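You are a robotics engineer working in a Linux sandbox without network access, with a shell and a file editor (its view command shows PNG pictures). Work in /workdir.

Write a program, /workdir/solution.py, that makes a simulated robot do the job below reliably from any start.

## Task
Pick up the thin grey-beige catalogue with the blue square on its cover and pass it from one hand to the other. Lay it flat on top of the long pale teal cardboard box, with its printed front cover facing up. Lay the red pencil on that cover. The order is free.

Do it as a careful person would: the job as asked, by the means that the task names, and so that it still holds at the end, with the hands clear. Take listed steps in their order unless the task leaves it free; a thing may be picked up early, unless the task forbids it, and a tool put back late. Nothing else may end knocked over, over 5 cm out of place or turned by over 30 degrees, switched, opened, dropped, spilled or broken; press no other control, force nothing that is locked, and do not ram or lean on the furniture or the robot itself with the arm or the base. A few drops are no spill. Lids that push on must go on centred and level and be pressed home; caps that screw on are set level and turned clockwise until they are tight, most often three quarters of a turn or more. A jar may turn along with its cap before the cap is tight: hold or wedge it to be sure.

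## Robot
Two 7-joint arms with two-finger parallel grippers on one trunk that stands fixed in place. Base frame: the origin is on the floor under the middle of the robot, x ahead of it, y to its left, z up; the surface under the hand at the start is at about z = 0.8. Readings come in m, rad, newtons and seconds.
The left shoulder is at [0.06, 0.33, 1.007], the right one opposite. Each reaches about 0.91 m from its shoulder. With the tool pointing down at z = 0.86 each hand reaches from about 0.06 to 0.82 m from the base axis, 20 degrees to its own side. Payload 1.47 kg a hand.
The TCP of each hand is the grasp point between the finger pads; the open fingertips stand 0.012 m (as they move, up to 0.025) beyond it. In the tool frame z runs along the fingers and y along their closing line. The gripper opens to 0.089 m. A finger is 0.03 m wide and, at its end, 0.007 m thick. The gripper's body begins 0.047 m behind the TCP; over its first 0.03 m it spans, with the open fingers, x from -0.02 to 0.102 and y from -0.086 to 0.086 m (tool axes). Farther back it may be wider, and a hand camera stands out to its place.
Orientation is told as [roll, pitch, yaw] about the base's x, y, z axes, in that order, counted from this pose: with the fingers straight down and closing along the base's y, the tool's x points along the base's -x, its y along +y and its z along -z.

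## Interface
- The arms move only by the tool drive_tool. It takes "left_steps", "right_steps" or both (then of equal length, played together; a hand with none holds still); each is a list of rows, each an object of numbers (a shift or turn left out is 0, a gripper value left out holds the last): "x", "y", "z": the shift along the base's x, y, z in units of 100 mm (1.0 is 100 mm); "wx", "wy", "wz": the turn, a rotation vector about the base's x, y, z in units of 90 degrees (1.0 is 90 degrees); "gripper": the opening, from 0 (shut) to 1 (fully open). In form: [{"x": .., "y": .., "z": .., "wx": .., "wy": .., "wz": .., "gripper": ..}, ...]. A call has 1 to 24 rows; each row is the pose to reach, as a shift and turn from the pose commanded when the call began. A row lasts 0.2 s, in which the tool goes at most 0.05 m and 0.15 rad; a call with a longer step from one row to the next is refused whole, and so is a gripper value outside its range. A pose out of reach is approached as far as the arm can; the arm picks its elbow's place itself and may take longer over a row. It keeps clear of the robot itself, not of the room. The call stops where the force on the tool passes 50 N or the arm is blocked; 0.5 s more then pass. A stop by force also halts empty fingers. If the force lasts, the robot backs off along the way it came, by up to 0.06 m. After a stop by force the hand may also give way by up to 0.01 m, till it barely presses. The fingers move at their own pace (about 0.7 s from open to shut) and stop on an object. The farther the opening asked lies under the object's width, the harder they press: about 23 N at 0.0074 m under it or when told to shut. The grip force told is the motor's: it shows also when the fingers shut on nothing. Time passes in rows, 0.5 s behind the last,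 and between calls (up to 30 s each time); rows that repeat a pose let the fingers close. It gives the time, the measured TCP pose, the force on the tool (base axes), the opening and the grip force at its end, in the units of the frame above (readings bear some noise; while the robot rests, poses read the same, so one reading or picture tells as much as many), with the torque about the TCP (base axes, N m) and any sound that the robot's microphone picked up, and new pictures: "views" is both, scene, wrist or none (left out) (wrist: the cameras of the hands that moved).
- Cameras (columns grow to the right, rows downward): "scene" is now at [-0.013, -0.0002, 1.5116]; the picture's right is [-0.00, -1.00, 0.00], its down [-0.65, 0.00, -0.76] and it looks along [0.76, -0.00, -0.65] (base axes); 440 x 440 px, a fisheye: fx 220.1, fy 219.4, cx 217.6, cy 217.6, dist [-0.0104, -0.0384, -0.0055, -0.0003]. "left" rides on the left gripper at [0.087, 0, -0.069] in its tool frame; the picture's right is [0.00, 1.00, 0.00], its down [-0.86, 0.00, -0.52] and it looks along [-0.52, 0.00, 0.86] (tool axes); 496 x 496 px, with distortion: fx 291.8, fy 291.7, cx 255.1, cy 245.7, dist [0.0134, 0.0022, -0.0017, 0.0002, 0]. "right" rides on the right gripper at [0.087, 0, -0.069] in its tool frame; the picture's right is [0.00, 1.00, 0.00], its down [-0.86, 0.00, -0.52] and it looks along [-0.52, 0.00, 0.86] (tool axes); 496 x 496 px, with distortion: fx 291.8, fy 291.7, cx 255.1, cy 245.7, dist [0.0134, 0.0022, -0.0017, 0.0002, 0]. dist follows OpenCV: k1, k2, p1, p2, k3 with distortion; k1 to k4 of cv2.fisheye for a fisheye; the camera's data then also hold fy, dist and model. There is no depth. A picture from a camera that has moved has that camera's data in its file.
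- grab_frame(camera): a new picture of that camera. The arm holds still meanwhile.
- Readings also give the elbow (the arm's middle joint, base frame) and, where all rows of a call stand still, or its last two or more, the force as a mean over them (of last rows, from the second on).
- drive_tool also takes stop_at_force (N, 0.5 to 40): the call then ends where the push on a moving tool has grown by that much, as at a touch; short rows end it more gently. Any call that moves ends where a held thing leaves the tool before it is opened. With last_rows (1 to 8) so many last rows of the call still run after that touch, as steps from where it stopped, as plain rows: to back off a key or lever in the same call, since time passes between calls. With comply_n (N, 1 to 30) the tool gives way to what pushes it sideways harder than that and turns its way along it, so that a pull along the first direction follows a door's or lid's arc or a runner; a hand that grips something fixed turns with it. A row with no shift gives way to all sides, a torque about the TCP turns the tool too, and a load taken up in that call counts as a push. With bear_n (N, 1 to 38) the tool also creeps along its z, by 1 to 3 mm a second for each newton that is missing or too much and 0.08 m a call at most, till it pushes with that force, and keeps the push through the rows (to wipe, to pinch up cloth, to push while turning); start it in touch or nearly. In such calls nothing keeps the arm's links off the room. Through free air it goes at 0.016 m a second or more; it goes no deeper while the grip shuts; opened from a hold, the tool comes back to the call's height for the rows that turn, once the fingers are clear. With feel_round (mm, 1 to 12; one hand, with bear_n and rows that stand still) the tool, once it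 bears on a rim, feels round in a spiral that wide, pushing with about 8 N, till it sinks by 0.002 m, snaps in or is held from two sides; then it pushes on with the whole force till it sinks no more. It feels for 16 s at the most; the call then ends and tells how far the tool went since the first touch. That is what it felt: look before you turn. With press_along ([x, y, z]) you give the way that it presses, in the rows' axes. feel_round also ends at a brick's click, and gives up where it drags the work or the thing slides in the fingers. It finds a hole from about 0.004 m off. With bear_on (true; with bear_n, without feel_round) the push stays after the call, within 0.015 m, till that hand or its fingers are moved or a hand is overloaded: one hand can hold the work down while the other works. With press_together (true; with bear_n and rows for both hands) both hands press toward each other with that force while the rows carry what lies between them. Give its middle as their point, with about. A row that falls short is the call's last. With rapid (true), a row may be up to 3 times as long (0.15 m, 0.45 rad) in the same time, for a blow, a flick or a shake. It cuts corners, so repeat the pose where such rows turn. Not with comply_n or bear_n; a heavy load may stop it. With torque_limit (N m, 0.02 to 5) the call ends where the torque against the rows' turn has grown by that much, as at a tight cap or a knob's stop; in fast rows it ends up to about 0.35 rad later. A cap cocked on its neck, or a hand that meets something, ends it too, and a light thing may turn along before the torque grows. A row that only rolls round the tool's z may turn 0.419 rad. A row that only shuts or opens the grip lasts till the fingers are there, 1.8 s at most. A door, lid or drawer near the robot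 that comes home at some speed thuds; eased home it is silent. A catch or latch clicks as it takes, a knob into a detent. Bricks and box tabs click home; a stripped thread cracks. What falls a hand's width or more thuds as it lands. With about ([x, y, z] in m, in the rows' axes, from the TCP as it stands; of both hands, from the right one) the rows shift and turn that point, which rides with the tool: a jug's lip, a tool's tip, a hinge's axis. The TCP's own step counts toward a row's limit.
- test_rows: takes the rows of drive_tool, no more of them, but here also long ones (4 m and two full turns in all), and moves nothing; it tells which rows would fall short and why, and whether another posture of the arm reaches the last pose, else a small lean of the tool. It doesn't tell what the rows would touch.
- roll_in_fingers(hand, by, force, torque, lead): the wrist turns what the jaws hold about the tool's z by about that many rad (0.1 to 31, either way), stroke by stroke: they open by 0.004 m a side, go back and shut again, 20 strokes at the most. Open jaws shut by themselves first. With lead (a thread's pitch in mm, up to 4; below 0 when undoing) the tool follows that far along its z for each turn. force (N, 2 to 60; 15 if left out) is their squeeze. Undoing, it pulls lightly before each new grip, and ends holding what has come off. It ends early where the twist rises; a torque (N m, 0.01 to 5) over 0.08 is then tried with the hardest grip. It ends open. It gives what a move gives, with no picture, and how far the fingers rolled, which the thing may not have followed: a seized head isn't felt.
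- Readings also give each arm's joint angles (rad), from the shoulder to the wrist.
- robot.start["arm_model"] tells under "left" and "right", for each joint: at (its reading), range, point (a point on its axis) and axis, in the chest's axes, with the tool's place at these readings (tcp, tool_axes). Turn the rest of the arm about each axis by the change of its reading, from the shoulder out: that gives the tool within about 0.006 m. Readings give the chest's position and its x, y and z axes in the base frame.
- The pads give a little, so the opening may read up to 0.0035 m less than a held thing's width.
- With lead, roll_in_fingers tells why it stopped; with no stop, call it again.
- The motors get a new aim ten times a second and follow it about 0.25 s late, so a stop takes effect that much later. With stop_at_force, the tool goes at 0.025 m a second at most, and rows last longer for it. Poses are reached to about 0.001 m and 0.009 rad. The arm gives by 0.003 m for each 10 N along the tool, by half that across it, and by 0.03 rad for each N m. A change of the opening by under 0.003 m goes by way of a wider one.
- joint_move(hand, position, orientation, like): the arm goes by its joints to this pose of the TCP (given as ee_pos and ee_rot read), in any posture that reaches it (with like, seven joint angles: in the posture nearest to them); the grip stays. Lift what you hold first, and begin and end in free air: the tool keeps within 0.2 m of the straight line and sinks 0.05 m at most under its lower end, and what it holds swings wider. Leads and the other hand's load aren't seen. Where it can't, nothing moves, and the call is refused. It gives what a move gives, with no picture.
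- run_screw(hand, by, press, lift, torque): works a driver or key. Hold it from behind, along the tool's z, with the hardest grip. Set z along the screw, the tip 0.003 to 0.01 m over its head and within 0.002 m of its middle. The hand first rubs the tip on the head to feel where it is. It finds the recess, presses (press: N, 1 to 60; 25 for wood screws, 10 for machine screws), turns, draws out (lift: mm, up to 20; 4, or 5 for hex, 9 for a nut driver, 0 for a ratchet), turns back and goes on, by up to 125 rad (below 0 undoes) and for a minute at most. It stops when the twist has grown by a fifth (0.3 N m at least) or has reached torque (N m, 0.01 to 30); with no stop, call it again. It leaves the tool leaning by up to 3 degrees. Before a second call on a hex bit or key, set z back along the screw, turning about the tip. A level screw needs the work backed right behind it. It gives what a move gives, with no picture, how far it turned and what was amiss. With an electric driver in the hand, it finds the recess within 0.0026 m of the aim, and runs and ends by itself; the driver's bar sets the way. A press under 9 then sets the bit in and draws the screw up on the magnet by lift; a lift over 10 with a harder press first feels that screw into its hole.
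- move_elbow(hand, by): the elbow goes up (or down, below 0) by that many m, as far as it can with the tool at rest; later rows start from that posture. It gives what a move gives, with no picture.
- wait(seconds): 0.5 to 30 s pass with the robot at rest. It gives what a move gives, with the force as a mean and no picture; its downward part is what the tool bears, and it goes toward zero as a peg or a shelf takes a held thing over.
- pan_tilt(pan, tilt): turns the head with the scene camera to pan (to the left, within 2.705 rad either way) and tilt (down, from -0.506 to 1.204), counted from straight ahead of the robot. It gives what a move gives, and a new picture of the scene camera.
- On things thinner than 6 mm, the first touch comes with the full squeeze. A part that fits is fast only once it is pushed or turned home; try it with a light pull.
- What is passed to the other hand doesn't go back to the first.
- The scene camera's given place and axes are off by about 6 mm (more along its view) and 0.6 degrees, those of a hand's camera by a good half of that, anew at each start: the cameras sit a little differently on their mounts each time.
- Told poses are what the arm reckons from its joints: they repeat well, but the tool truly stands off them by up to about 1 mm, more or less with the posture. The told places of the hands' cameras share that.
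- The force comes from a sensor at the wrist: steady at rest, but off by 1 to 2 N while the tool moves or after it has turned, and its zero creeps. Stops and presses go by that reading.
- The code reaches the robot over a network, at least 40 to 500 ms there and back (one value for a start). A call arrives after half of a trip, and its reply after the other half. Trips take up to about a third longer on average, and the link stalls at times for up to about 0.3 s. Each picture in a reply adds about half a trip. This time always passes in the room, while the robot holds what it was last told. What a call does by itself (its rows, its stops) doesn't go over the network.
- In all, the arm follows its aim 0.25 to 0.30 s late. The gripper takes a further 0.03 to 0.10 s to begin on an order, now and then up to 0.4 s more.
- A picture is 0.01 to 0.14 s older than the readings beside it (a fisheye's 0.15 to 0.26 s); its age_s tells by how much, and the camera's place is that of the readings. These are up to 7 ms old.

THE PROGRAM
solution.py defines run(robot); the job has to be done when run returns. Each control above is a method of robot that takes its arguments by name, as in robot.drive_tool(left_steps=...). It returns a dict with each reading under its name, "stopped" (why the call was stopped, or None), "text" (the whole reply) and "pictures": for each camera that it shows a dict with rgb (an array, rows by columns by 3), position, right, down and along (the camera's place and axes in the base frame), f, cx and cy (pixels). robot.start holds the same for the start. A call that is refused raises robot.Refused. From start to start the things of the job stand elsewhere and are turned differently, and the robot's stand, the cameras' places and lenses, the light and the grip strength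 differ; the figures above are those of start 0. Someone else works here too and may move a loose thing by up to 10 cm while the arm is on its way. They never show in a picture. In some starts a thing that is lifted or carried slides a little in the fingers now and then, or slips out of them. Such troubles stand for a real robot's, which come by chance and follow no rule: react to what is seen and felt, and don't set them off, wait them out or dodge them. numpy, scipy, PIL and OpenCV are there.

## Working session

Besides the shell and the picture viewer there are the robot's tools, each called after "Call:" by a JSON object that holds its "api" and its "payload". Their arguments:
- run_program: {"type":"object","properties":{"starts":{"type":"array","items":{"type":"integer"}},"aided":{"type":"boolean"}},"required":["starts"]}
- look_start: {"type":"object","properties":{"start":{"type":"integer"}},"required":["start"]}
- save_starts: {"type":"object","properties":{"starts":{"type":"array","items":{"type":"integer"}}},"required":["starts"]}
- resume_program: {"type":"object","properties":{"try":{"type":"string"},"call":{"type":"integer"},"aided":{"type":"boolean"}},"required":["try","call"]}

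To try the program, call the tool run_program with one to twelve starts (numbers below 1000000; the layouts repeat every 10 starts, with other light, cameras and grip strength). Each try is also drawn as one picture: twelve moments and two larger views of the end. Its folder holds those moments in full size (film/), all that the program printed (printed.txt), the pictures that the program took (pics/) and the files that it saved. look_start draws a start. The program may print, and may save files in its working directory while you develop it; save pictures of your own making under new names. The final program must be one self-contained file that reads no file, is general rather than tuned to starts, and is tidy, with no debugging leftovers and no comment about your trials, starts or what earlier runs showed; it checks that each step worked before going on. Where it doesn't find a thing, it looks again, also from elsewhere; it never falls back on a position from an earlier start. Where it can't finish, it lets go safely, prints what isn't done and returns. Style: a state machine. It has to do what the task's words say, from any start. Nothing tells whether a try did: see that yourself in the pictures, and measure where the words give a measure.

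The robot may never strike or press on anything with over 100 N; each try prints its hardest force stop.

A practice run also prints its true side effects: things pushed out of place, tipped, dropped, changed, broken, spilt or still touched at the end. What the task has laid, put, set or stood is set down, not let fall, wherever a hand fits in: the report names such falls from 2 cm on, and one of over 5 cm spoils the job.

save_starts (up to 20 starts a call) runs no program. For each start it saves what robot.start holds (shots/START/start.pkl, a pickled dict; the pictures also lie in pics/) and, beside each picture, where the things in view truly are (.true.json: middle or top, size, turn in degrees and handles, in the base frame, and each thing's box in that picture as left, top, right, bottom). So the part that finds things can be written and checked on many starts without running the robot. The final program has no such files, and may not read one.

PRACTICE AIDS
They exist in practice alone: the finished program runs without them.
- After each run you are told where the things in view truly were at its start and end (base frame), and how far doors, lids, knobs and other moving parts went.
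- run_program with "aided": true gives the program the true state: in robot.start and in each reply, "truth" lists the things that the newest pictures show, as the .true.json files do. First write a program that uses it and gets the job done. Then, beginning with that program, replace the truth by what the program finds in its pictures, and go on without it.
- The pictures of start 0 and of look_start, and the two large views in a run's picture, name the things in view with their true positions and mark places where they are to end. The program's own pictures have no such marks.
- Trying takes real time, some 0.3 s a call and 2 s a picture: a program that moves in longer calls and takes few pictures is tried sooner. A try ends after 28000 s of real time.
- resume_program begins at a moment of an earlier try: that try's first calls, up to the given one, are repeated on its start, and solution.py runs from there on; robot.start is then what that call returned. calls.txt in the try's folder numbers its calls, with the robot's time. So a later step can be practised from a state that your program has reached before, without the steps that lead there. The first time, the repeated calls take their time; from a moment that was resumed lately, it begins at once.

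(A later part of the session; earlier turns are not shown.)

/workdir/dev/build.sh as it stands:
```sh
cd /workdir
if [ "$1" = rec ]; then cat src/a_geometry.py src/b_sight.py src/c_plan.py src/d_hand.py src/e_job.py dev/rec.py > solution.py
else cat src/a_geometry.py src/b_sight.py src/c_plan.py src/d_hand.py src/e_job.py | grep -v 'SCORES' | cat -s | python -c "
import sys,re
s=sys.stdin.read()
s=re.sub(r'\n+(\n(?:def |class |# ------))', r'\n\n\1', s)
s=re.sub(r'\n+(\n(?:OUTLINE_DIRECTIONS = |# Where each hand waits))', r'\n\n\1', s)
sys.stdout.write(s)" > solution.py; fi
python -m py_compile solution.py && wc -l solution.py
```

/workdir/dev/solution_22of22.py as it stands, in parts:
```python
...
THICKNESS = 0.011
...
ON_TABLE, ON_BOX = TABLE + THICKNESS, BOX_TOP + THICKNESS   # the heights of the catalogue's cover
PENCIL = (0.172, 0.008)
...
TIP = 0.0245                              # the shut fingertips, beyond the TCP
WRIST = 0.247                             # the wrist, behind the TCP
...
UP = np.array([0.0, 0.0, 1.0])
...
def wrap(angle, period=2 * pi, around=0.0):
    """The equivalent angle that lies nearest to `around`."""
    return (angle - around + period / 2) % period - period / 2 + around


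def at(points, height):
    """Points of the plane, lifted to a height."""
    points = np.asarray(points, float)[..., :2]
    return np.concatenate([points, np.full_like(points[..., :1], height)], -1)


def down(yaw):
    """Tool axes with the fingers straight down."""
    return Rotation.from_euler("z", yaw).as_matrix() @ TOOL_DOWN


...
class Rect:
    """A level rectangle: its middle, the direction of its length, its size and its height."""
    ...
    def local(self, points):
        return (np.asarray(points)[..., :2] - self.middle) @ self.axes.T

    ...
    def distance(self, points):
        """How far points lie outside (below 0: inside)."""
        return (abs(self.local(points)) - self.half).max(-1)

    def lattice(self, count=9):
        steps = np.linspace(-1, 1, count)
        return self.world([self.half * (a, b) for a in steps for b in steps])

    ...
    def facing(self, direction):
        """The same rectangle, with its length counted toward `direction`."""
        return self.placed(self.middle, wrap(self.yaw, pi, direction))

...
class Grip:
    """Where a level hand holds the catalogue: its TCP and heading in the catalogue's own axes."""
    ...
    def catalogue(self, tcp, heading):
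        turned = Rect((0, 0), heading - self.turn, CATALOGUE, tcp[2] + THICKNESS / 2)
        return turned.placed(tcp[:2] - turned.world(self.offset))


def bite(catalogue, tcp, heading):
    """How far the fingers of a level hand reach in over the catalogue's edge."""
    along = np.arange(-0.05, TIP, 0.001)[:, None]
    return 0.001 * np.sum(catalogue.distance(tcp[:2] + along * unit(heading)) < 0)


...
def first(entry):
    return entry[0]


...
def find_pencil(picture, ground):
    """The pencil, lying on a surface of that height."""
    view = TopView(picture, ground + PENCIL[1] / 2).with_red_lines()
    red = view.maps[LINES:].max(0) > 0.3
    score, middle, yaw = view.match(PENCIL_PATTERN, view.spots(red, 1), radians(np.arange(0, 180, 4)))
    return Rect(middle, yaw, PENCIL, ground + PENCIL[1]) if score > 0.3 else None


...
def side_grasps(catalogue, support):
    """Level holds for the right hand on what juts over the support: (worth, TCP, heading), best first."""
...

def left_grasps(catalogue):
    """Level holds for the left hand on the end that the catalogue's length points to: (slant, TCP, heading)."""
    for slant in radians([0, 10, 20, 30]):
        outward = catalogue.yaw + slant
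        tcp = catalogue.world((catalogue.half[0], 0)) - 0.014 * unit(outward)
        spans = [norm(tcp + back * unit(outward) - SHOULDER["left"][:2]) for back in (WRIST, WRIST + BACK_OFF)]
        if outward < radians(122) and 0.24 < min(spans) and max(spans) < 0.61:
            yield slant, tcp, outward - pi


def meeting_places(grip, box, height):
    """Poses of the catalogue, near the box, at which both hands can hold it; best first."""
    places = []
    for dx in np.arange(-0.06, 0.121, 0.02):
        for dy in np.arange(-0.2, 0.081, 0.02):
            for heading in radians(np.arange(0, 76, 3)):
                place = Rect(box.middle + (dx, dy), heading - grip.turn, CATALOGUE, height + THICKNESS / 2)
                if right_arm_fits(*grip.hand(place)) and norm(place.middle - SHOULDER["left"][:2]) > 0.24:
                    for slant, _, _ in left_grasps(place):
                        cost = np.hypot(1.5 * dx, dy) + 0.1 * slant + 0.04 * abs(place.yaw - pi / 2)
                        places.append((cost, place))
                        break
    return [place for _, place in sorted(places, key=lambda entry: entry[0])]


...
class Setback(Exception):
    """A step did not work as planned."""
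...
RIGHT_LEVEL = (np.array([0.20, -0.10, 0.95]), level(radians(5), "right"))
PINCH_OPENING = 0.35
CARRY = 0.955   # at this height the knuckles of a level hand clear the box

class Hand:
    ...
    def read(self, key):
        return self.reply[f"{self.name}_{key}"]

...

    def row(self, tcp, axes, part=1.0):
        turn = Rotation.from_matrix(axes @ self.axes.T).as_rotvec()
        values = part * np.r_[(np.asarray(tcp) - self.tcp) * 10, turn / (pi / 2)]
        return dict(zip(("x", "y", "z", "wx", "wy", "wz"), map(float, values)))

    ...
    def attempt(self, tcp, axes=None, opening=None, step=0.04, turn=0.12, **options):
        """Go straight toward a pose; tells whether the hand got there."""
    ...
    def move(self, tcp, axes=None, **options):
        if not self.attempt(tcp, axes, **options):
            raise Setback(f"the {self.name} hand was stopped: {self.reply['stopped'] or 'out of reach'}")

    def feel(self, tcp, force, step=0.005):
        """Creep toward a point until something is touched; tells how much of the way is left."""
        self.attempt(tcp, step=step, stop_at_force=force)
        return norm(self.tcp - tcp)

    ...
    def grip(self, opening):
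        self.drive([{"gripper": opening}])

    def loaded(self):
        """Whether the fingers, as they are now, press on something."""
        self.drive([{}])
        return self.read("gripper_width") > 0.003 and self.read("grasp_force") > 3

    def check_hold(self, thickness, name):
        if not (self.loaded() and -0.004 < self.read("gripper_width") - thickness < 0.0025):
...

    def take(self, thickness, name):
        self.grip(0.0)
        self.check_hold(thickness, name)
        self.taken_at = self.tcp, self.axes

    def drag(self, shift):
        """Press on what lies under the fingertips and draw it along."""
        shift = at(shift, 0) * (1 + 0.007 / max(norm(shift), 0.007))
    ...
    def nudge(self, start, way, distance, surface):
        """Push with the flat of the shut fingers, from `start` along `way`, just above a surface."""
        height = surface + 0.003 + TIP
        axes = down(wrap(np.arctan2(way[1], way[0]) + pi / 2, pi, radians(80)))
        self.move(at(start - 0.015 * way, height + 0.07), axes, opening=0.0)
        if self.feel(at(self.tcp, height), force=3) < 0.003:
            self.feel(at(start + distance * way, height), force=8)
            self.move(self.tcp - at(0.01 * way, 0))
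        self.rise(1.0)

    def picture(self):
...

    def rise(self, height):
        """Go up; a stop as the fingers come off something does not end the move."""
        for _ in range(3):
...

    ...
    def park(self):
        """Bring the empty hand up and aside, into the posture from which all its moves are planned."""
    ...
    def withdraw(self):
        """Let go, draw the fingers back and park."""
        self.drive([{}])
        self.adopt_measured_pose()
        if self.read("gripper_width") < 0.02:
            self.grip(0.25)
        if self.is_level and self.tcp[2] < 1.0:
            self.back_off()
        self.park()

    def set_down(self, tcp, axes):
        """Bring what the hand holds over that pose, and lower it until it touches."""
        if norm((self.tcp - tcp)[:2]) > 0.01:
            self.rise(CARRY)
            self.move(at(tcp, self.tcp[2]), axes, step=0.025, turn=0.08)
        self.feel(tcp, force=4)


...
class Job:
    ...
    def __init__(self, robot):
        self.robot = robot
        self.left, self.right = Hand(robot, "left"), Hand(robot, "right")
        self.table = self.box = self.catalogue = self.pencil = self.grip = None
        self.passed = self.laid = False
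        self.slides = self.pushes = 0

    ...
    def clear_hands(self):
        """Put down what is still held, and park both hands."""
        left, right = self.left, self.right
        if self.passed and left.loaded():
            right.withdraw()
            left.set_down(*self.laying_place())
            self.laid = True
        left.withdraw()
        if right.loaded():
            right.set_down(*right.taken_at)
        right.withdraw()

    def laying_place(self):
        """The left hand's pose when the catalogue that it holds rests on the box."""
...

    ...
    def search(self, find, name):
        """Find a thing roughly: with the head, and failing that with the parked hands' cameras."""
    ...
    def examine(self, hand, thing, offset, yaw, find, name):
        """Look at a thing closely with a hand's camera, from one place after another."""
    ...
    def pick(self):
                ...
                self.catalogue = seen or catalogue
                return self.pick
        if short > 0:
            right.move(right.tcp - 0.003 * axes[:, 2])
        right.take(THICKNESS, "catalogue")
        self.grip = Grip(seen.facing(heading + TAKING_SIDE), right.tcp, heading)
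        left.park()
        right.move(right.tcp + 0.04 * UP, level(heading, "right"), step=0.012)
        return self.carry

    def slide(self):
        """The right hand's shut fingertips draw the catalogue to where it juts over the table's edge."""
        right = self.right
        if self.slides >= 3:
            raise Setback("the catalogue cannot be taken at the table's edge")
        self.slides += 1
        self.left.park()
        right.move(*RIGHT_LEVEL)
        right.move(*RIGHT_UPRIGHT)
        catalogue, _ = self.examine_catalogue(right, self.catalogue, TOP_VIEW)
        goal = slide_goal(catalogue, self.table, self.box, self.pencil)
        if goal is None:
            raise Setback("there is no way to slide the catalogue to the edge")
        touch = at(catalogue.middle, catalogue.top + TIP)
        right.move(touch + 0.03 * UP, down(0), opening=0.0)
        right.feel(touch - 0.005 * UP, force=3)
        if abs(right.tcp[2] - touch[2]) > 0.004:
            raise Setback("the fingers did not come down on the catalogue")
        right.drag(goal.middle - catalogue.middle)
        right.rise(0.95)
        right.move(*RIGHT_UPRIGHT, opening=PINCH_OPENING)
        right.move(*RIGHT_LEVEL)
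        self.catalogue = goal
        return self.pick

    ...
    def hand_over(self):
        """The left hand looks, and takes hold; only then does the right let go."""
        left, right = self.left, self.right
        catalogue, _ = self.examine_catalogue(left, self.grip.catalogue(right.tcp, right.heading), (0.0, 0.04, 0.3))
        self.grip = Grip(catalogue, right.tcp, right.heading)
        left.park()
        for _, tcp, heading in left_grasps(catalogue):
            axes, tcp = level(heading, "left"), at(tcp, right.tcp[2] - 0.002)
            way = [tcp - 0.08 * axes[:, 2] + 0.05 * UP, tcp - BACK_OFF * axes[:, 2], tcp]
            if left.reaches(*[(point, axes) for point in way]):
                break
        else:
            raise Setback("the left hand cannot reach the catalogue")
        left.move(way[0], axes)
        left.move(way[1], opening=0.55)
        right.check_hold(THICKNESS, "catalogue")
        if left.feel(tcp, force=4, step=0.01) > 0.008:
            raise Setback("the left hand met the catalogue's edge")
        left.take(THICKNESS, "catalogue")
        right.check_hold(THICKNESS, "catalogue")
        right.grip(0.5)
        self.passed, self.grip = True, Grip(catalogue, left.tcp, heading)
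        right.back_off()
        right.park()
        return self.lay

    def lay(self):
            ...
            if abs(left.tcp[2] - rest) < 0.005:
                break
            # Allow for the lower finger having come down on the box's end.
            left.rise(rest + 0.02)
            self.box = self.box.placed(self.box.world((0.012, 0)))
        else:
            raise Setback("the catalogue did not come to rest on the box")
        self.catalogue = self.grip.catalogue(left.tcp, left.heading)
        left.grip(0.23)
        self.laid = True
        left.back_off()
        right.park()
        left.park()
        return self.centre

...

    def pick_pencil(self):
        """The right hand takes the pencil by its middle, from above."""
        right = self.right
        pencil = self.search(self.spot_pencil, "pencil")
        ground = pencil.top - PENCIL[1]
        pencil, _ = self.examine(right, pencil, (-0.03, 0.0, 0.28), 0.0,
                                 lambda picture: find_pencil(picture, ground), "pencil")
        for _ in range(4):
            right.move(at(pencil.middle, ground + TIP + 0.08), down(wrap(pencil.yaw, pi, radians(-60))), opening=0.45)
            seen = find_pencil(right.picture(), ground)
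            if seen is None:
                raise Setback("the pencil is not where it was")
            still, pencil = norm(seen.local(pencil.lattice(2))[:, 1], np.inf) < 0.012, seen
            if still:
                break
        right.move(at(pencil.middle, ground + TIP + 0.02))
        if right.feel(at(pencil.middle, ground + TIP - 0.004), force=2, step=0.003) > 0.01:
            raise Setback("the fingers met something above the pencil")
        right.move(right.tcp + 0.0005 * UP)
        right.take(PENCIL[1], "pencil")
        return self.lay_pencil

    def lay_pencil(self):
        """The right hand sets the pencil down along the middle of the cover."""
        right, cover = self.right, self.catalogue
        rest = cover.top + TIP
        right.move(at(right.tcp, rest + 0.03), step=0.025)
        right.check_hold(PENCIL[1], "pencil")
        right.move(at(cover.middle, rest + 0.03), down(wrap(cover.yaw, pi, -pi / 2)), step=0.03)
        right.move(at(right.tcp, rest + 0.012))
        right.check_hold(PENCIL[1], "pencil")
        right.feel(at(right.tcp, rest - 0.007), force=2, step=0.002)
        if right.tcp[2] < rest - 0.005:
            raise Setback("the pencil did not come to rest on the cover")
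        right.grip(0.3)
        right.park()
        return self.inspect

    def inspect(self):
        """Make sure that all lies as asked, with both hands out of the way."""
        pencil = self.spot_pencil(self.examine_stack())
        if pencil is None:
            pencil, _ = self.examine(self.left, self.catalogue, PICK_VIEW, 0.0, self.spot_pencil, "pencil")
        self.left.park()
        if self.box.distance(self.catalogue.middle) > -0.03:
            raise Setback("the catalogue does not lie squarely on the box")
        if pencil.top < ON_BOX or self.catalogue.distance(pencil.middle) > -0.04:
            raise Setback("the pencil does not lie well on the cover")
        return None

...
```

```bash
cd /workdir && cp -r src dev/src_22of22 && python - <<'EOF'
def sub(path, old, new):
    s=open(path).read()
    assert s.count(old)==1, (path, old, s.count(old))
    open(path,'w').write(s.replace(old,new))

# --- planning: room to spare at the meeting place
sub('src/c_plan.py', '''def left_grasps(catalogue):
''', '''def left_grasps(catalogue, spare=0.0):
''')
sub('src/c_plan.py', '''        if outward < radians(122) and 0.24 < min(spans) and max(spans) < 0.61:
''', '''        if outward < radians(122) - spare / WRIST and 0.24 + spare < min(spans) and max(spans) < 0.61 - spare:
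''')
sub('src/c_plan.py', '''    """Poses of the catalogue, near the box, at which both hands can hold it; best first."""
''', '''    """Poses of the catalogue, near the box, at which both hands can hold it even if it slides a little; best first."""
''')
sub('src/c_plan.py', "for slant, _, _ in left_grasps(place):", "for slant, _, _ in left_grasps(place, spare=0.02):")

# --- hand
sub('src/d_hand.py', '''        self.grip(0.0)
        self.check_hold(thickness, name)
        self.taken_at = self.tcp, self.axes
''', '''        self.taken_at = self.tcp, self.axes
        self.grip(0.0)
        self.check_hold(thickness, name)
''')
sub('src/d_hand.py', '''    def set_down(self, tcp, axes):
        """Bring what the hand holds over that pose, and lower it until it touches."""
        if norm((self.tcp - tcp)[:2]) > 0.01:
            self.rise(CARRY)
            self.move(at(tcp, self.tcp[2]), axes, step=0.025, turn=0.08)
        self.feel(tcp, force=4)
''', '''    def set_down(self, tcp, axes, opening):
        """Bring what the hand holds over that pose, lower it until it touches, and let go."""
        if norm((self.tcp - tcp)[:2]) > 0.01:
            self.rise(CARRY)
            self.attempt(at(tcp, self.tcp[2]), axes, step=0.025, turn=0.08)
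        self.feel(tcp, force=4)
        self.grip(opening)
        self.feel(tcp, force=4)   # the rest of the way frees a finger that lies underneath
''')
sub('src/d_hand.py', "PINCH_OPENING = 0.35\n", "PINCH_OPENING, LAYING_OPENING = 0.35, 0.23\n")
sub('src/d_hand.py', "self.grip(0.25)", "self.grip(LAYING_OPENING)")

# --- job
sub('src/e_job.py', '''        if self.passed and left.loaded():
            right.withdraw()
            left.set_down(*self.laying_place())
            self.laid = True
        left.withdraw()
        if right.loaded():
            right.set_down(*right.taken_at)
        right.withdraw()
''', '''        if self.passed and not self.laid and left.loaded():
            right.withdraw()
            left.set_down(*self.laying_place(), LAYING_OPENING)
            self.laid = True
        for hand in (left, right):
            if hand.loaded():
                hand.set_down(*hand.taken_at, PINCH_OPENING)
            hand.withdraw()
''')
sub('src/e_job.py', "self.table = self.box = self.catalogue = self.pencil = self.grip = None",
    "self.table = self.box = self.catalogue = self.pencil = self.grip = self.pencil_hand = None")
s=open('src/e_job.py').read()
assert s.count("self.slides = self.pushes = 0")==2
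open('src/e_job.py','w').write(s.replace("self.slides = self.pushes = 0","self.slides = self.meetings = self.pushes = 0"))
sub('src/e_job.py', '''        right = self.right
        right.move(at(right.tcp, CARRY), step=0.025)
''', '''        right = self.right
        if self.meetings >= 3:
            raise Setback("the left hand cannot reach the catalogue")
        self.meetings += 1
        right.move(at(right.tcp, CARRY), step=0.025)
''')
sub('src/e_job.py', '''        else:
            raise Setback("the left hand cannot reach the catalogue")
        left.move(way[0], axes)
''', '''        else:
            return self.carry
        left.move(way[0], axes)
''')
sub('src/e_job.py', '''        left.take(THICKNESS, "catalogue")
        right.check_hold(THICKNESS, "catalogue")
        right.grip(0.5)
        self.passed, self.grip = True, Grip(catalogue, left.tcp, heading)
''', '''        left.take(THICKNESS, "catalogue")
        self.passed, self.grip = True, Grip(catalogue, left.tcp, heading)
        right.grip(0.5)
''')
sub('src/e_job.py', "left.grip(0.23)", "left.grip(LAYING_OPENING)")
s=open('src/e_job.py').read()
a=s.index("    def pick_pencil(self):"); b=s.index("    def inspect(self):")
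s=s[:a]+'''    def pick_pencil(self):
        """The nearer hand takes the pencil by its middle, from above."""
        pencil = self.search(self.spot_pencil, "pencil")
        hand = self.pencil_hand = self.left if pencil.middle[1] > 0.1 else self.right
        ground = pencil.top - PENCIL[1]

        def find(picture):
            return find_pencil(picture, ground)

        pencil, _ = self.examine(hand, pencil, (-0.03, 0.0, 0.28), 0.0, find, "pencil")
        for _ in range(4):
            hand.move(at(pencil.middle, ground + TIP + 0.08), hand.along(pencil), opening=0.45)
            expected, pencil = pencil, find(hand.picture())
            if pencil is None:
                raise Setback("the pencil is not where it was")
            if abs(pencil.local(expected.lattice(2))[:, 1]).max() > 0.012:
                continue
            hand.move(at(pencil.middle, ground + TIP + 0.02))
            if hand.feel(at(pencil.middle, ground + TIP - 0.004), force=2, step=0.003) > 0.01:
                raise Setback("the fingers met something above the pencil")
            hand.move(hand.tcp + 0.0005 * UP)
            pencil = find(hand.picture()) or pencil
            if (abs(pencil.local(hand.tcp)) < (0.03, 0.012)).all():
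                hand.take(PENCIL[1], "pencil")
                return self.lay_pencil
            hand.rise(ground + TIP + 0.08)
        raise Setback("the pencil does not lie between the fingers")

    def lay_pencil(self):
        """That hand sets the pencil down along the middle of the cover."""
        hand, cover = self.pencil_hand, self.catalogue
        rest = cover.top + TIP
        hand.move(at(hand.tcp, rest + 0.03), step=0.025)
        hand.check_hold(PENCIL[1], "pencil")
        hand.move(at(cover.middle, rest + 0.03), hand.along(cover), step=0.03)
        hand.move(at(hand.tcp, rest + 0.012))
        hand.check_hold(PENCIL[1], "pencil")
        hand.feel(at(hand.tcp, rest - 0.007), force=2, step=0.002)
        if hand.tcp[2] < rest - 0.005:
            raise Setback("the pencil did not come to rest on the cover")
        hand.grip(0.3)
        hand.park()
        return self.inspect

'''+s[b:]
open('src/e_job.py','w').write(s)
sub('src/e_job.py', "if pencil.top < ON_BOX or self.catalogue.distance(pencil.middle) > -0.04:",
    "if pencil.top < ON_BOX or abs(self.catalogue.local(pencil.middle)).max() > 0.05:")
sub('src/d_hand.py', '''    def row(self, tcp, axes, part=1.0):
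''', '''    def along(self, thing):
        """Tool axes with the fingers down on both sides of a thing's length, turned the way that suits this wrist."""
        return down(wrap(thing.yaw, pi, EASY_YAW[self.name]))

    def row(self, tcp, axes, part=1.0):
''')
sub('src/d_hand.py', "PINCH_OPENING, LAYING_OPENING", 'EASY_YAW = {"left": radians(80), "right": radians(-60)}\nPINCH_OPENING, LAYING_OPENING')
sub('src/d_hand.py', "wrap(np.arctan2(way[1], way[0]) + pi / 2, pi, radians(80))", "wrap(np.arctan2(way[1], way[0]) + pi / 2, pi, EASY_YAW[self.name])")
EOF
bash dev/build.sh; awk 'length>120{print FILENAME": "FNR": "length}' solution.py; cat dev/inject.py
cat > dev/t6.py <<'EOF'
import sys, importlib.util, numpy as np
def load(p):
    sp=importlib.util.spec_from_file_location('m',p); m=importlib.util.module_from_spec(sp); sp.loader.exec_module(m); return m
rng=np.random.default_rng(0)
new=load('/workdir/solution.py'); old=load('/workdir/dev/solution_22of22.py')
res={'old':[],'new':[]}
for i in range(60):
    bx,by=[(0.37,0.22),(0.37,0.17),(0.32,0.22),(0.32,0.17),(0.27,0.22)][i%5]
    box=new.Rect((bx,by),np.pi/2,new.BOX,new.BOX_TOP); table=new.Rect((bx-0.09+0.5,0),0,(1,2),0.8)
    cat=new.Rect((bx-0.09+rng.uniform(0.04,0.085),rng.uniform(-0.17,-0.03)),rng.uniform(0,np.pi),new.CATALOGUE,new.ON_TABLE)
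    g=[g for g in new.side_grasps(cat,table) if new.bite(cat,*g[1:])>0.026]
    if not g: continue
    _,tcp,h=g[0]; grip=new.Grip(cat.facing(h+new.TAKING_SIDE),tcp,h)
    for k,m in (('old',old),('new',new)):
        P=m.meeting_places(grip,box,0.955)
        if not P: res[k].append((0,np.nan,np.nan)); continue
        t,hh=grip.hand(P[0]); ok=[]
        for d in np.radians([-4,-2,0,2,4]):
            g2=new.Grip(cat.facing(h+new.TAKING_SIDE),tcp,h); g2.turn+=d
            ok.append(bool(list(m.left_grasps(g2.catalogue(new.at(t,0.955),hh)))))
        res[k].append((len(P),np.mean(ok),np.linalg.norm(P[0].middle-box.middle)))
for k,v in res.items():
    v=np.array(v); print(k,len(v),'no place',(v[:,0]==0).sum(),'min places',v[:,0].min(),'ok under slides',np.nanmean(v[:,1]).round(3),'dist',np.nanmax(v[:,2]).round(3))
EOF
python dev/t6.py
```

```text
1008 solution.py

# ---- practice-only: let things go on purpose, to try the recovery ----
import sys as _s
_move = Hand.move
_done = []
def _inj(self, tcp, axes=None, **o):
    fr = _s._getframe(1); name = fr.f_code.co_name
    job = fr.f_locals.get('self')
    if not _done and axes is not None and name in ('lay_pencil', 'carry', 'hover'):
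        key = int(round(TRUTH['box0'] * 100)), int(round(TRUTH['layout'] * 1000))
        kind, d = PLAN.get(key[1], (None, 0))
        if kind == name:
            _done.append(1)
            if name == 'lay_pencil':
                part = (job.box.middle[1] - 0.125 - d - self.tcp[1]) / (tcp[1] - self.tcp[1])
            else: part = d
            rv = Rotation.from_matrix(axes @ self.axes.T).as_rotvec()
            _move(self, self.tcp + part * (tcp - self.tcp), Rotation.from_rotvec(rv * part).as_matrix() @ self.axes, **o)
            if d == 0.11: raise Setback('FAKE ' + name)
            if name == 'lay_pencil': self.grip(0.3)
            else:
                r = self.row(self.tcp - 0.06 * self.axes[:, 2], self.axes)
                self.drive([{'gripper': 0.3}, {'gripper': 0.3}, dict(r, gripper=0.3), dict(r, gripper=0.3)], rapid=True); self.adopt_measured_pose()
            if name == 'hover': self.back_off()
            self.grip(0.0)
            raise Setback('DROP %s %s' % (kind, d))
    return _move(self, tcp, axes, **o)
Hand.move = _inj
# keyed by the pencil's y at the start
_K = {0: -324, 1: -448, 2: -226, 3: -441, 4: -388, 5: -273, 6: -246, 7: -74, 8: -281, 9: -304}
PLAN = {_K[k] + e: v for k, v in PLANS.items() for e in (-1, 0, 1)}
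old 51 no place 0 min places 55.0 ok under slides 0.937 dist 0.128
new 51 no place 0 min places 24.0 ok under slides 0.992 dist 0.171
```

```bash
cd /workdir && bash dev/build.sh rec && echo "PLANS={8:('carry',0.11),1:('carry',0.11),3:('carry',0.11),7:('carry',0.11),0:('hover',0.11),5:('hover',0.11),2:('lay_pencil',0.11),4:('lay_pencil',-0.19),6:('lay_pencil',-0.125),9:('lay_pencil',-0.06)}" >> solution.py && cat dev/inject.py >> solution.py && python -m py_compile solution.py
```

```text
1083 solution.py
```

Call:
{"api": "run_program", "payload": {"starts": [50,51,52,53,54,55,56,57,58,59], "aided": true}}

```text
start 50: the program ran to its end; ended at 179 s after 100 calls; force stops 0; side effects: none; picture: runs/027_start50/film.png
truly, at the start (base frame, m): spares catalogue middle [0.367, -0.104, 0.805], turned 165.0 degrees; buttonhole kit box lid middle [0.37, 0.22, 0.834], turned -90.0 degrees; pencil middle [0.457, -0.324, 0.804], turned -69.0 degrees; leather tab middle [0.61, 0.215, 0.801], turned -83.0 degrees; heavy thread spool middle [0.72, 0.175, 0.822], turned -90.0 degrees; leather strap middle [0.625, 0.275, 0.801], turned -95.0 degrees; leather panel middle [0.62, -0.25, 0.801], turned -87.0 degrees; leather wax tin middle [0.61, -0.4, 0.811], turned -90.0 degrees; leather strap middle [0.63, 0.335, 0.801], turned -86.0 degrees; bobbin tray middle [0.76, 0.29, 0.806], turned -94.0 degrees; nail brush middle [0.77, -0.23, 0.817], turned -85.0 degrees; sponge middle [0.62, -0.53, 0.816]
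truly, at the end (base frame, m): spares catalogue middle [0.364, 0.211, 0.868], turned -91.0 degrees; buttonhole kit box lid middle [0.37, 0.22, 0.834], turned -90.0 degrees; pencil middle [0.365, 0.203, 0.878], turned -92.0 degrees; leather wax tin middle [0.61, -0.4, 0.811], turned -90.0 degrees; leather strap middle [0.63, 0.335, 0.801], turned -86.0 degrees; sponge middle [0.62, -0.53, 0.816]; leather strap middle [0.625, 0.275, 0.801], turned -95.0 degrees; leather tab middle [0.61, 0.215, 0.801], turned -83.0 degrees; leather panel middle [0.62, -0.25, 0.801], turned -87.0 degrees
truly, parts that move: knee lever turns from 0 (shut) to 12 (open) degrees: -0 at the start, -0 to -0 on the way, -0 at the end
lay: FAKE hover | DONE cpu 12

start 51: the program ran to its end; ended at 370 s after 199 calls; force stops 0; side effects: none; picture: runs/027_start51/film.png
truly, at the start (base frame, m): spares catalogue middle [0.346, -0.175, 0.805], turned 86.0 degrees; buttonhole kit box lid middle [0.37, 0.17, 0.834], turned -90.0 degrees; pencil middle [0.465, -0.448, 0.804], turned -92.0 degrees; leather tab middle [0.61, 0.165, 0.801], turned -83.0 degrees; leather strap middle [0.625, 0.225, 0.801], turned -95.0 degrees; leather panel middle [0.62, -0.3, 0.801], turned -87.0 degrees; leather wax tin middle [0.61, -0.45, 0.811], turned -90.0 degrees; heavy thread spool middle [0.72, 0.125, 0.822], turned -90.0 degrees; leather strap middle [0.63, 0.285, 0.801], turned -86.0 degrees
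truly, at the end (base frame, m): spares catalogue middle [0.373, 0.16, 0.868], turned 90.0 degrees; buttonhole kit box lid middle [0.37, 0.17, 0.834], turned -90.0 degrees; pencil middle [0.373, 0.149, 0.878], turned -90.0 degrees; leather wax tin middle [0.61, -0.45, 0.811], turned -90.0 degrees; leather strap middle [0.63, 0.285, 0.801], turned -86.0 degrees; leather panel middle [0.62, -0.3, 0.801], turned -87.0 degrees; sponge middle [0.62, -0.58, 0.816]; leather strap middle [0.625, 0.225, 0.801], turned -95.0 degrees
truly, parts that move: knee lever turns from 0 (shut) to 12 (open) degrees: -0 at the start, -0 to -0 on the way, -0 at the end
carry: FAKE carry | lay_pencil: the right hand was stopped: stopped in row 17 (right hand): the held thing left the tool; the commanded pose is now the measured one | DONE cpu 27

start 52: the program ran to its end; ended at 294 s after 140 calls; force stops 0; side effects: none; picture: runs/027_start52/film.png
truly, at the start (base frame, m): spares catalogue middle [0.322, -0.074, 0.805], turned 179.0 degrees; buttonhole kit box lid middle [0.32, 0.22, 0.834], turned -90.0 degrees; pencil middle [0.401, -0.226, 0.804], turned -26.0 degrees; leather panel middle [0.57, -0.25, 0.801], turned -87.0 degrees; leather wax tin middle [0.56, -0.4, 0.811], turned -90.0 degrees; nail brush middle [0.72, -0.23, 0.817], turned -85.0 degrees; leather tab middle [0.56, 0.215, 0.801], turned -83.0 degrees; leather strap middle [0.575, 0.275, 0.801], turned -95.0 degrees; dip dish middle [0.72, -0.37, 0.815], turned -90.0 degrees; heavy thread spool middle [0.67, 0.175, 0.822], turned -90.0 degrees; sponge middle [0.57, -0.53, 0.816]; leather strap middle [0.58, 0.335, 0.801], turned -86.0 degrees
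truly, at the end (base frame, m): spares catalogue middle [0.314, 0.21, 0.868], turned -89.0 degrees; buttonhole kit box lid middle [0.32, 0.22, 0.834], turned -90.0 degrees; pencil middle [0.311, 0.206, 0.878], turned -89.0 degrees; leather wax tin middle [0.56, -0.4, 0.811], turned -90.0 degrees; leather strap middle [0.58, 0.335, 0.801], turned -86.0 degrees; sponge middle [0.57, -0.53, 0.816]; leather strap middle [0.575, 0.275, 0.801], turned -95.0 degrees; leather panel middle [0.57, -0.25, 0.801], turned -87.0 degrees; leather tab middle [0.56, 0.215, 0.801], turned -83.0 degrees
truly, parts that move: knee lever turns from 0 (shut) to 12 (open) degrees: -0 at the start, -0 to -0 on the way, -0 at the end
lay_pencil: FAKE lay_pencil | DONE cpu 18

start 53: the program ran to its end; ended at 266 s after 137 calls; force stops 0; side effects: none; picture: runs/027_start53/film.png
truly, at the start (base frame, m): spares catalogue middle [0.319, -0.109, 0.805], turned -35.0 degrees; buttonhole kit box lid middle [0.32, 0.17, 0.834], turned -90.0 degrees; pencil middle [0.385, -0.441, 0.804], turned 28.0 degrees; leather wax tin middle [0.56, -0.45, 0.811], turned -90.0 degrees; leather panel middle [0.57, -0.3, 0.801], turned -87.0 degrees; leather tab middle [0.56, 0.165, 0.801], turned -83.0 degrees; sponge middle [0.57, -0.58, 0.816]; heavy thread spool middle [0.67, 0.125, 0.822], turned -90.0 degrees; leather strap middle [0.575, 0.225, 0.801], turned -95.0 degrees; dip dish middle [0.72, -0.42, 0.815], turned -90.0 degrees; nail brush middle [0.72, -0.28, 0.817], turned -85.0 degrees; leather strap middle [0.58, 0.285, 0.801], turned -86.0 degrees; bobbin tray middle [0.71, 0.24, 0.806], turned -94.0 degrees; full bobbin middle [0.71, 0.272, 0.809],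 turned -90.0 degrees; sewing machine oil bottle middle [0.85, -0.42, 0.856], turned -90.0 degrees; art brush middle [0.79, -0.56, 0.805], turned -10.0 degrees
truly, at the end (base frame, m): spares catalogue middle [0.314, 0.166, 0.868], turned 90.0 degrees; buttonhole kit box lid middle [0.32, 0.17, 0.834], turned -90.0 degrees; pencil middle [0.308, 0.187, 0.878], turned -89.0 degrees; leather wax tin middle [0.56, -0.45, 0.811], turned -90.0 degrees; leather strap middle [0.58, 0.285, 0.801], turned -86.0 degrees; leather panel middle [0.57, -0.3, 0.801], turned -87.0 degrees; sponge middle [0.57, -0.58, 0.816]; leather strap middle [0.575, 0.225, 0.801], turned -95.0 degrees; leather tab middle [0.56, 0.165, 0.801], turned -83.0 degrees
truly, parts that move: knee lever turns from 0 (shut) to 12 (open) degrees: -0 at the start, -0 to -0 on the way, -0 at the end
carry: FAKE carry | DONE cpu 16

start 54: the program ran to its end; ended at 233 s after 131 calls; force stops 0; side effects: none; picture: runs/027_start54/film.png
truly, at the start (base frame, m): spares catalogue middle [0.317, -0.095, 0.805], turned 23.0 degrees; buttonhole kit box lid middle [0.32, 0.22, 0.834], turned -90.0 degrees; pencil middle [0.419, -0.388, 0.804], turned 64.0 degrees; leather panel middle [0.57, -0.25, 0.801], turned -87.0 degrees; leather wax tin middle [0.56, -0.4, 0.811], turned -90.0 degrees; leather tab middle [0.56, 0.215, 0.801], turned -83.0 degrees; sponge middle [0.57, -0.53, 0.816]; heavy thread spool middle [0.67, 0.175, 0.822], turned -90.0 degrees; leather strap middle [0.575, 0.275, 0.801], turned -95.0 degrees; nail brush middle [0.72, -0.23, 0.817], turned -85.0 degrees
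truly, at the end (base frame, m): spares catalogue middle [0.326, 0.213, 0.868], turned 90.0 degrees; buttonhole kit box lid middle [0.32, 0.22, 0.834], turned -90.0 degrees; pencil middle [0.324, 0.218, 0.878], turned 90.0 degrees; leather wax tin middle [0.56, -0.4, 0.811], turned -90.0 degrees; leather strap middle [0.58, 0.335, 0.801], turned -86.0 degrees; sponge middle [0.57, -0.53, 0.816]; leather strap middle [0.575, 0.275, 0.801], turned -95.0 degrees; leather panel middle [0.57, -0.25, 0.801], turned -87.0 degrees; leather tab middle [0.56, 0.215, 0.801], turned -83.0 degrees
truly, parts that move: knee lever turns from 0 (shut) to 12 (open) degrees: -0 at the start, -0 to -0 on the way, -0 at the end
lay_pencil: DROP lay_pencil -0.19 | DONE cpu 16

start 55: the program ran to its end; ended at 183 s after 99 calls; force stops 0; side effects: none; picture: runs/027_start55/film.png
truly, at the start (base frame, m): spares catalogue middle [0.313, -0.024, 0.805], turned 169.0 degrees; buttonhole kit box lid middle [0.32, 0.22, 0.834], turned -90.0 degrees; pencil middle [0.308, -0.273, 0.804], turned 51.0 degrees; leather tab middle [0.56, 0.215, 0.801], turned -83.0 degrees; leather panel middle [0.57, -0.25, 0.801], turned -87.0 degrees; leather strap middle [0.575, 0.275, 0.801], turned -95.0 degrees; heavy thread spool middle [0.67, 0.175, 0.822], turned -90.0 degrees; leather strap middle [0.58, 0.335, 0.801], turned -86.0 degrees; leather wax tin middle [0.56, -0.4, 0.811], turned -90.0 degrees; empty bobbin middle [0.71, 0.258, 0.809], turned -90.0 degrees; nail brush middle [0.72, -0.23, 0.817], turned -85.0 degrees; empty bobbin middle [0.71, 0.29, 0.809], turned -90.0 degrees; bobbin tray middle [0.71, 0.29, 0.806], turned -94.0 degrees; dip dish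 middle [0.72, -0.37, 0.815], turned -90.0 degrees; sponge middle [0.57, -0.53, 0.816]
truly, at the end (base frame, m): spares catalogue middle [0.319, 0.217, 0.868], turned -89.0 degrees; buttonhole kit box lid middle [0.32, 0.22, 0.834], turned -90.0 degrees; pencil middle [0.314, 0.221, 0.878], turned 91.0 degrees; leather wax tin middle [0.56, -0.4, 0.811], turned -90.0 degrees; leather strap middle [0.58, 0.335, 0.801], turned -86.0 degrees; sponge middle [0.57, -0.53, 0.816]; leather strap middle [0.575, 0.275, 0.801], turned -95.0 degrees; leather tab middle [0.56, 0.215, 0.801], turned -83.0 degrees; leather panel middle [0.57, -0.25, 0.801], turned -87.0 degrees
truly, parts that move: knee lever turns from 0 (shut) to 12 (open) degrees: -0 at the start, -0 to -0 on the way, -0 at the end
lay: FAKE hover | DONE cpu 13

start 56: the program ran to its end; ended at 219 s after 124 calls; force stops 0; side effects: none; picture: runs/027_start56/film.png
truly, at the start (base frame, m): spares catalogue middle [0.304, -0.055, 0.805], turned 0.0 degrees; buttonhole kit box lid middle [0.32, 0.22, 0.834], turned -90.0 degrees; pencil middle [0.307, -0.246, 0.804], turned -51.0 degrees; leather panel middle [0.57, -0.25, 0.801], turned -87.0 degrees; leather wax tin middle [0.56, -0.4, 0.811], turned -90.0 degrees; nail brush middle [0.72, -0.23, 0.817], turned -85.0 degrees; leather tab middle [0.56, 0.215, 0.801], turned -83.0 degrees; leather strap middle [0.575, 0.275, 0.801], turned -95.0 degrees; dip dish middle [0.72, -0.37, 0.815], turned -90.0 degrees; heavy thread spool middle [0.67, 0.175, 0.822], turned -90.0 degrees; sponge middle [0.57, -0.53, 0.816]; leather strap middle [0.58, 0.335, 0.801], turned -86.0 degrees
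truly, at the end (base frame, m): spares catalogue middle [0.32, 0.217, 0.868], turned 91.0 degrees; buttonhole kit box lid middle [0.32, 0.22, 0.834], turned -90.0 degrees; pencil middle [0.319, 0.23, 0.878], turned -88.0 degrees; leather wax tin middle [0.56, -0.4, 0.811], turned -90.0 degrees; leather strap middle [0.58, 0.335, 0.801], turned -86.0 degrees; sponge middle [0.57, -0.53, 0.816]; leather strap middle [0.575, 0.275, 0.801], turned -95.0 degrees; leather panel middle [0.57, -0.25, 0.801], turned -87.0 degrees; leather tab middle [0.56, 0.215, 0.801], turned -83.0 degrees
truly, parts that move: knee lever turns from 0 (shut) to 12 (open) degrees: -0 at the start, -0 to -0 on the way, -0 at the end
lay_pencil: DROP lay_pencil -0.125 | DONE cpu 16

start 57: the program ran to its end; ended at 311 s after 179 calls; force stops 0; side effects: none; picture: runs/027_start57/film.png
truly, at the start (base frame, m): spares catalogue middle [0.262, -0.162, 0.805], turned -173.0 degrees; buttonhole kit box lid middle [0.27, 0.22, 0.834], turned -90.0 degrees; pencil middle [0.428, -0.074, 0.804], turned -66.0 degrees; leather tab middle [0.51, 0.215, 0.801], turned -83.0 degrees; leather strap middle [0.525, 0.275, 0.801], turned -95.0 degrees; heavy thread spool middle [0.62, 0.175, 0.822], turned -90.0 degrees; leather panel middle [0.52, -0.25, 0.801], turned -87.0 degrees; leather strap middle [0.53, 0.335, 0.801], turned -86.0 degrees; leather wax tin middle [0.51, -0.4, 0.811], turned -90.0 degrees; empty bobbin middle [0.66, 0.258, 0.809], turned -90.0 degrees; empty bobbin middle [0.66, 0.29, 0.809], turned -90.0 degrees; bobbin tray middle [0.66, 0.29, 0.806], turned -94.0 degrees; nail brush middle [0.67, -0.23, 0.817], turned -85.0 degrees; full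 bobbin middle [0.66, 0.322, 0.809], turned -90.0 degrees; dip dish middle [0.67, -0.37, 0.815], turned -90.0 degrees; sponge middle [0.52, -0.53, 0.816]
truly, at the end (base frame, m): spares catalogue middle [0.272, 0.218, 0.868], turned -89.0 degrees; buttonhole kit box lid middle [0.27, 0.22, 0.834], turned -90.0 degrees; pencil middle [0.268, 0.211, 0.878], turned -89.0 degrees; leather wax tin middle [0.51, -0.4, 0.811], turned -90.0 degrees; sponge middle [0.52, -0.53, 0.816]; leather strap middle [0.53, 0.335, 0.801], turned -86.0 degrees; leather strap middle [0.525, 0.275, 0.801], turned -95.0 degrees; leather panel middle [0.52, -0.25, 0.801], turned -87.0 degrees; leather tab middle [0.51, 0.215, 0.801], turned -83.0 degrees; full bobbin middle [0.66, 0.322, 0.809], turned -90.0 degrees; empty bobbin middle [0.66, 0.29, 0.809], turned -90.0 degrees; bobbin tray middle [0.66, 0.29, 0.806], turned -94.0 degrees; empty bobbin middle [0.66, 0.258, 0.809], turned -90.0 degrees; dip dish middle [0.67, -0.37, 0.815], turned -90.0 degrees; repair ticket middle [0.684, 0.515, 0.801], its own corners [[0.632, 0.547, 0.8], [0.637, 0.477, 0.8], [0.737, 0.484, 0.8], [0.732, 0.554, 0.8]], 100% lying open; heavy thread spool middle [0.62, 0.175, 0.822], turned -90.0 degrees
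truly, parts that move: knee lever turns from 0 (shut) to 12 (open) degrees: -0 at the start, -0 to -0 on the way, -0 at the end
carry: FAKE carry | DONE cpu 22

start 58: the program ran to its end; ended at 281 s after 150 calls; force stops 0; side effects: none; picture: runs/027_start58/film.png
truly, at the start (base frame, m): spares catalogue middle [0.305, -0.092, 0.805], turned 109.0 degrees; buttonhole kit box lid middle [0.32, 0.22, 0.834], turned -90.0 degrees; pencil middle [0.364, -0.281, 0.804], turned -175.0 degrees; leather panel middle [0.57, -0.25, 0.801], turned -87.0 degrees; leather wax tin middle [0.56, -0.4, 0.811], turned -90.0 degrees; leather tab middle [0.56, 0.215, 0.801], turned -83.0 degrees; leather strap middle [0.575, 0.275, 0.801], turned -95.0 degrees; heavy thread spool middle [0.67, 0.175, 0.822], turned -90.0 degrees; sponge middle [0.57, -0.53, 0.816]; nail brush middle [0.72, -0.23, 0.817], turned -85.0 degrees; leather strap middle [0.58, 0.335, 0.801], turned -86.0 degrees; dip dish middle [0.72, -0.37, 0.815], turned -90.0 degrees
truly, at the end (base frame, m): spares catalogue middle [0.319, 0.221, 0.868], turned 90.0 degrees; buttonhole kit box lid middle [0.32, 0.22, 0.834], turned -90.0 degrees; pencil middle [0.316, 0.229, 0.878], turned 90.0 degrees; leather wax tin middle [0.56, -0.4, 0.811], turned -90.0 degrees; leather strap middle [0.58, 0.335, 0.801], turned -86.0 degrees; sponge middle [0.57, -0.53, 0.816]; leather strap middle [0.575, 0.275, 0.801], turned -95.0 degrees; leather tab middle [0.56, 0.215, 0.801], turned -83.0 degrees; leather panel middle [0.57, -0.25, 0.801], turned -87.0 degrees
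truly, parts that move: knee lever turns from 0 (shut) to 12 (open) degrees: -0 at the start, -0 to -0 on the way, -0 at the end
carry: FAKE carry | DONE cpu 19

start 59: the program ran to its end; ended at 232 s after 125 calls; force stops 0; side effects: none; picture: runs/027_start59/film.png
truly, at the start (base frame, m): spares catalogue middle [0.36, -0.054, 0.805], turned 171.0 degrees; buttonhole kit box lid middle [0.37, 0.22, 0.834], turned -90.0 degrees; pencil middle [0.33, -0.304, 0.804], turned -135.0 degrees; leather wax tin middle [0.61, -0.4, 0.811], turned -90.0 degrees; leather panel middle [0.62, -0.25, 0.801], turned -87.0 degrees; sponge middle [0.62, -0.53, 0.816]; dip dish middle [0.77, -0.37, 0.815], turned -90.0 degrees; nail brush middle [0.77, -0.23, 0.817], turned -85.0 degrees; leather tab middle [0.61, 0.215, 0.801], turned -83.0 degrees; sewing machine oil bottle middle [0.9, -0.37, 0.856], turned -90.0 degrees; leather strap middle [0.625, 0.275, 0.801], turned -95.0 degrees; art brush middle [0.84, -0.51, 0.805], turned -10.0 degrees; heavy thread spool middle [0.72, 0.175, 0.822], turned -90.0 degrees; leather strap middle [0.63, 0.335, 0.801], turned -86.0 degrees
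truly, at the end (base frame, m): spares catalogue middle [0.365, 0.216, 0.868], turned -89.0 degrees; buttonhole kit box lid middle [0.37, 0.219, 0.834], turned -90.0 degrees; pencil middle [0.359, 0.208, 0.878], turned -88.0 degrees; leather wax tin middle [0.61, -0.4, 0.811], turned -90.0 degrees; leather strap middle [0.63, 0.335, 0.801], turned -86.0 degrees; sponge middle [0.62, -0.53, 0.816]; leather strap middle [0.625, 0.275, 0.801], turned -95.0 degrees; leather tab middle [0.61, 0.215, 0.801], turned -83.0 degrees; leather panel middle [0.62, -0.25, 0.801], turned -87.0 degrees
truly, parts that move: knee lever turns from 0 (shut) to 12 (open) degrees: -0 at the start, -0 to -0 on the way, -0 at the end
lay_pencil: DROP lay_pencil -0.06 | DONE cpu 16
```

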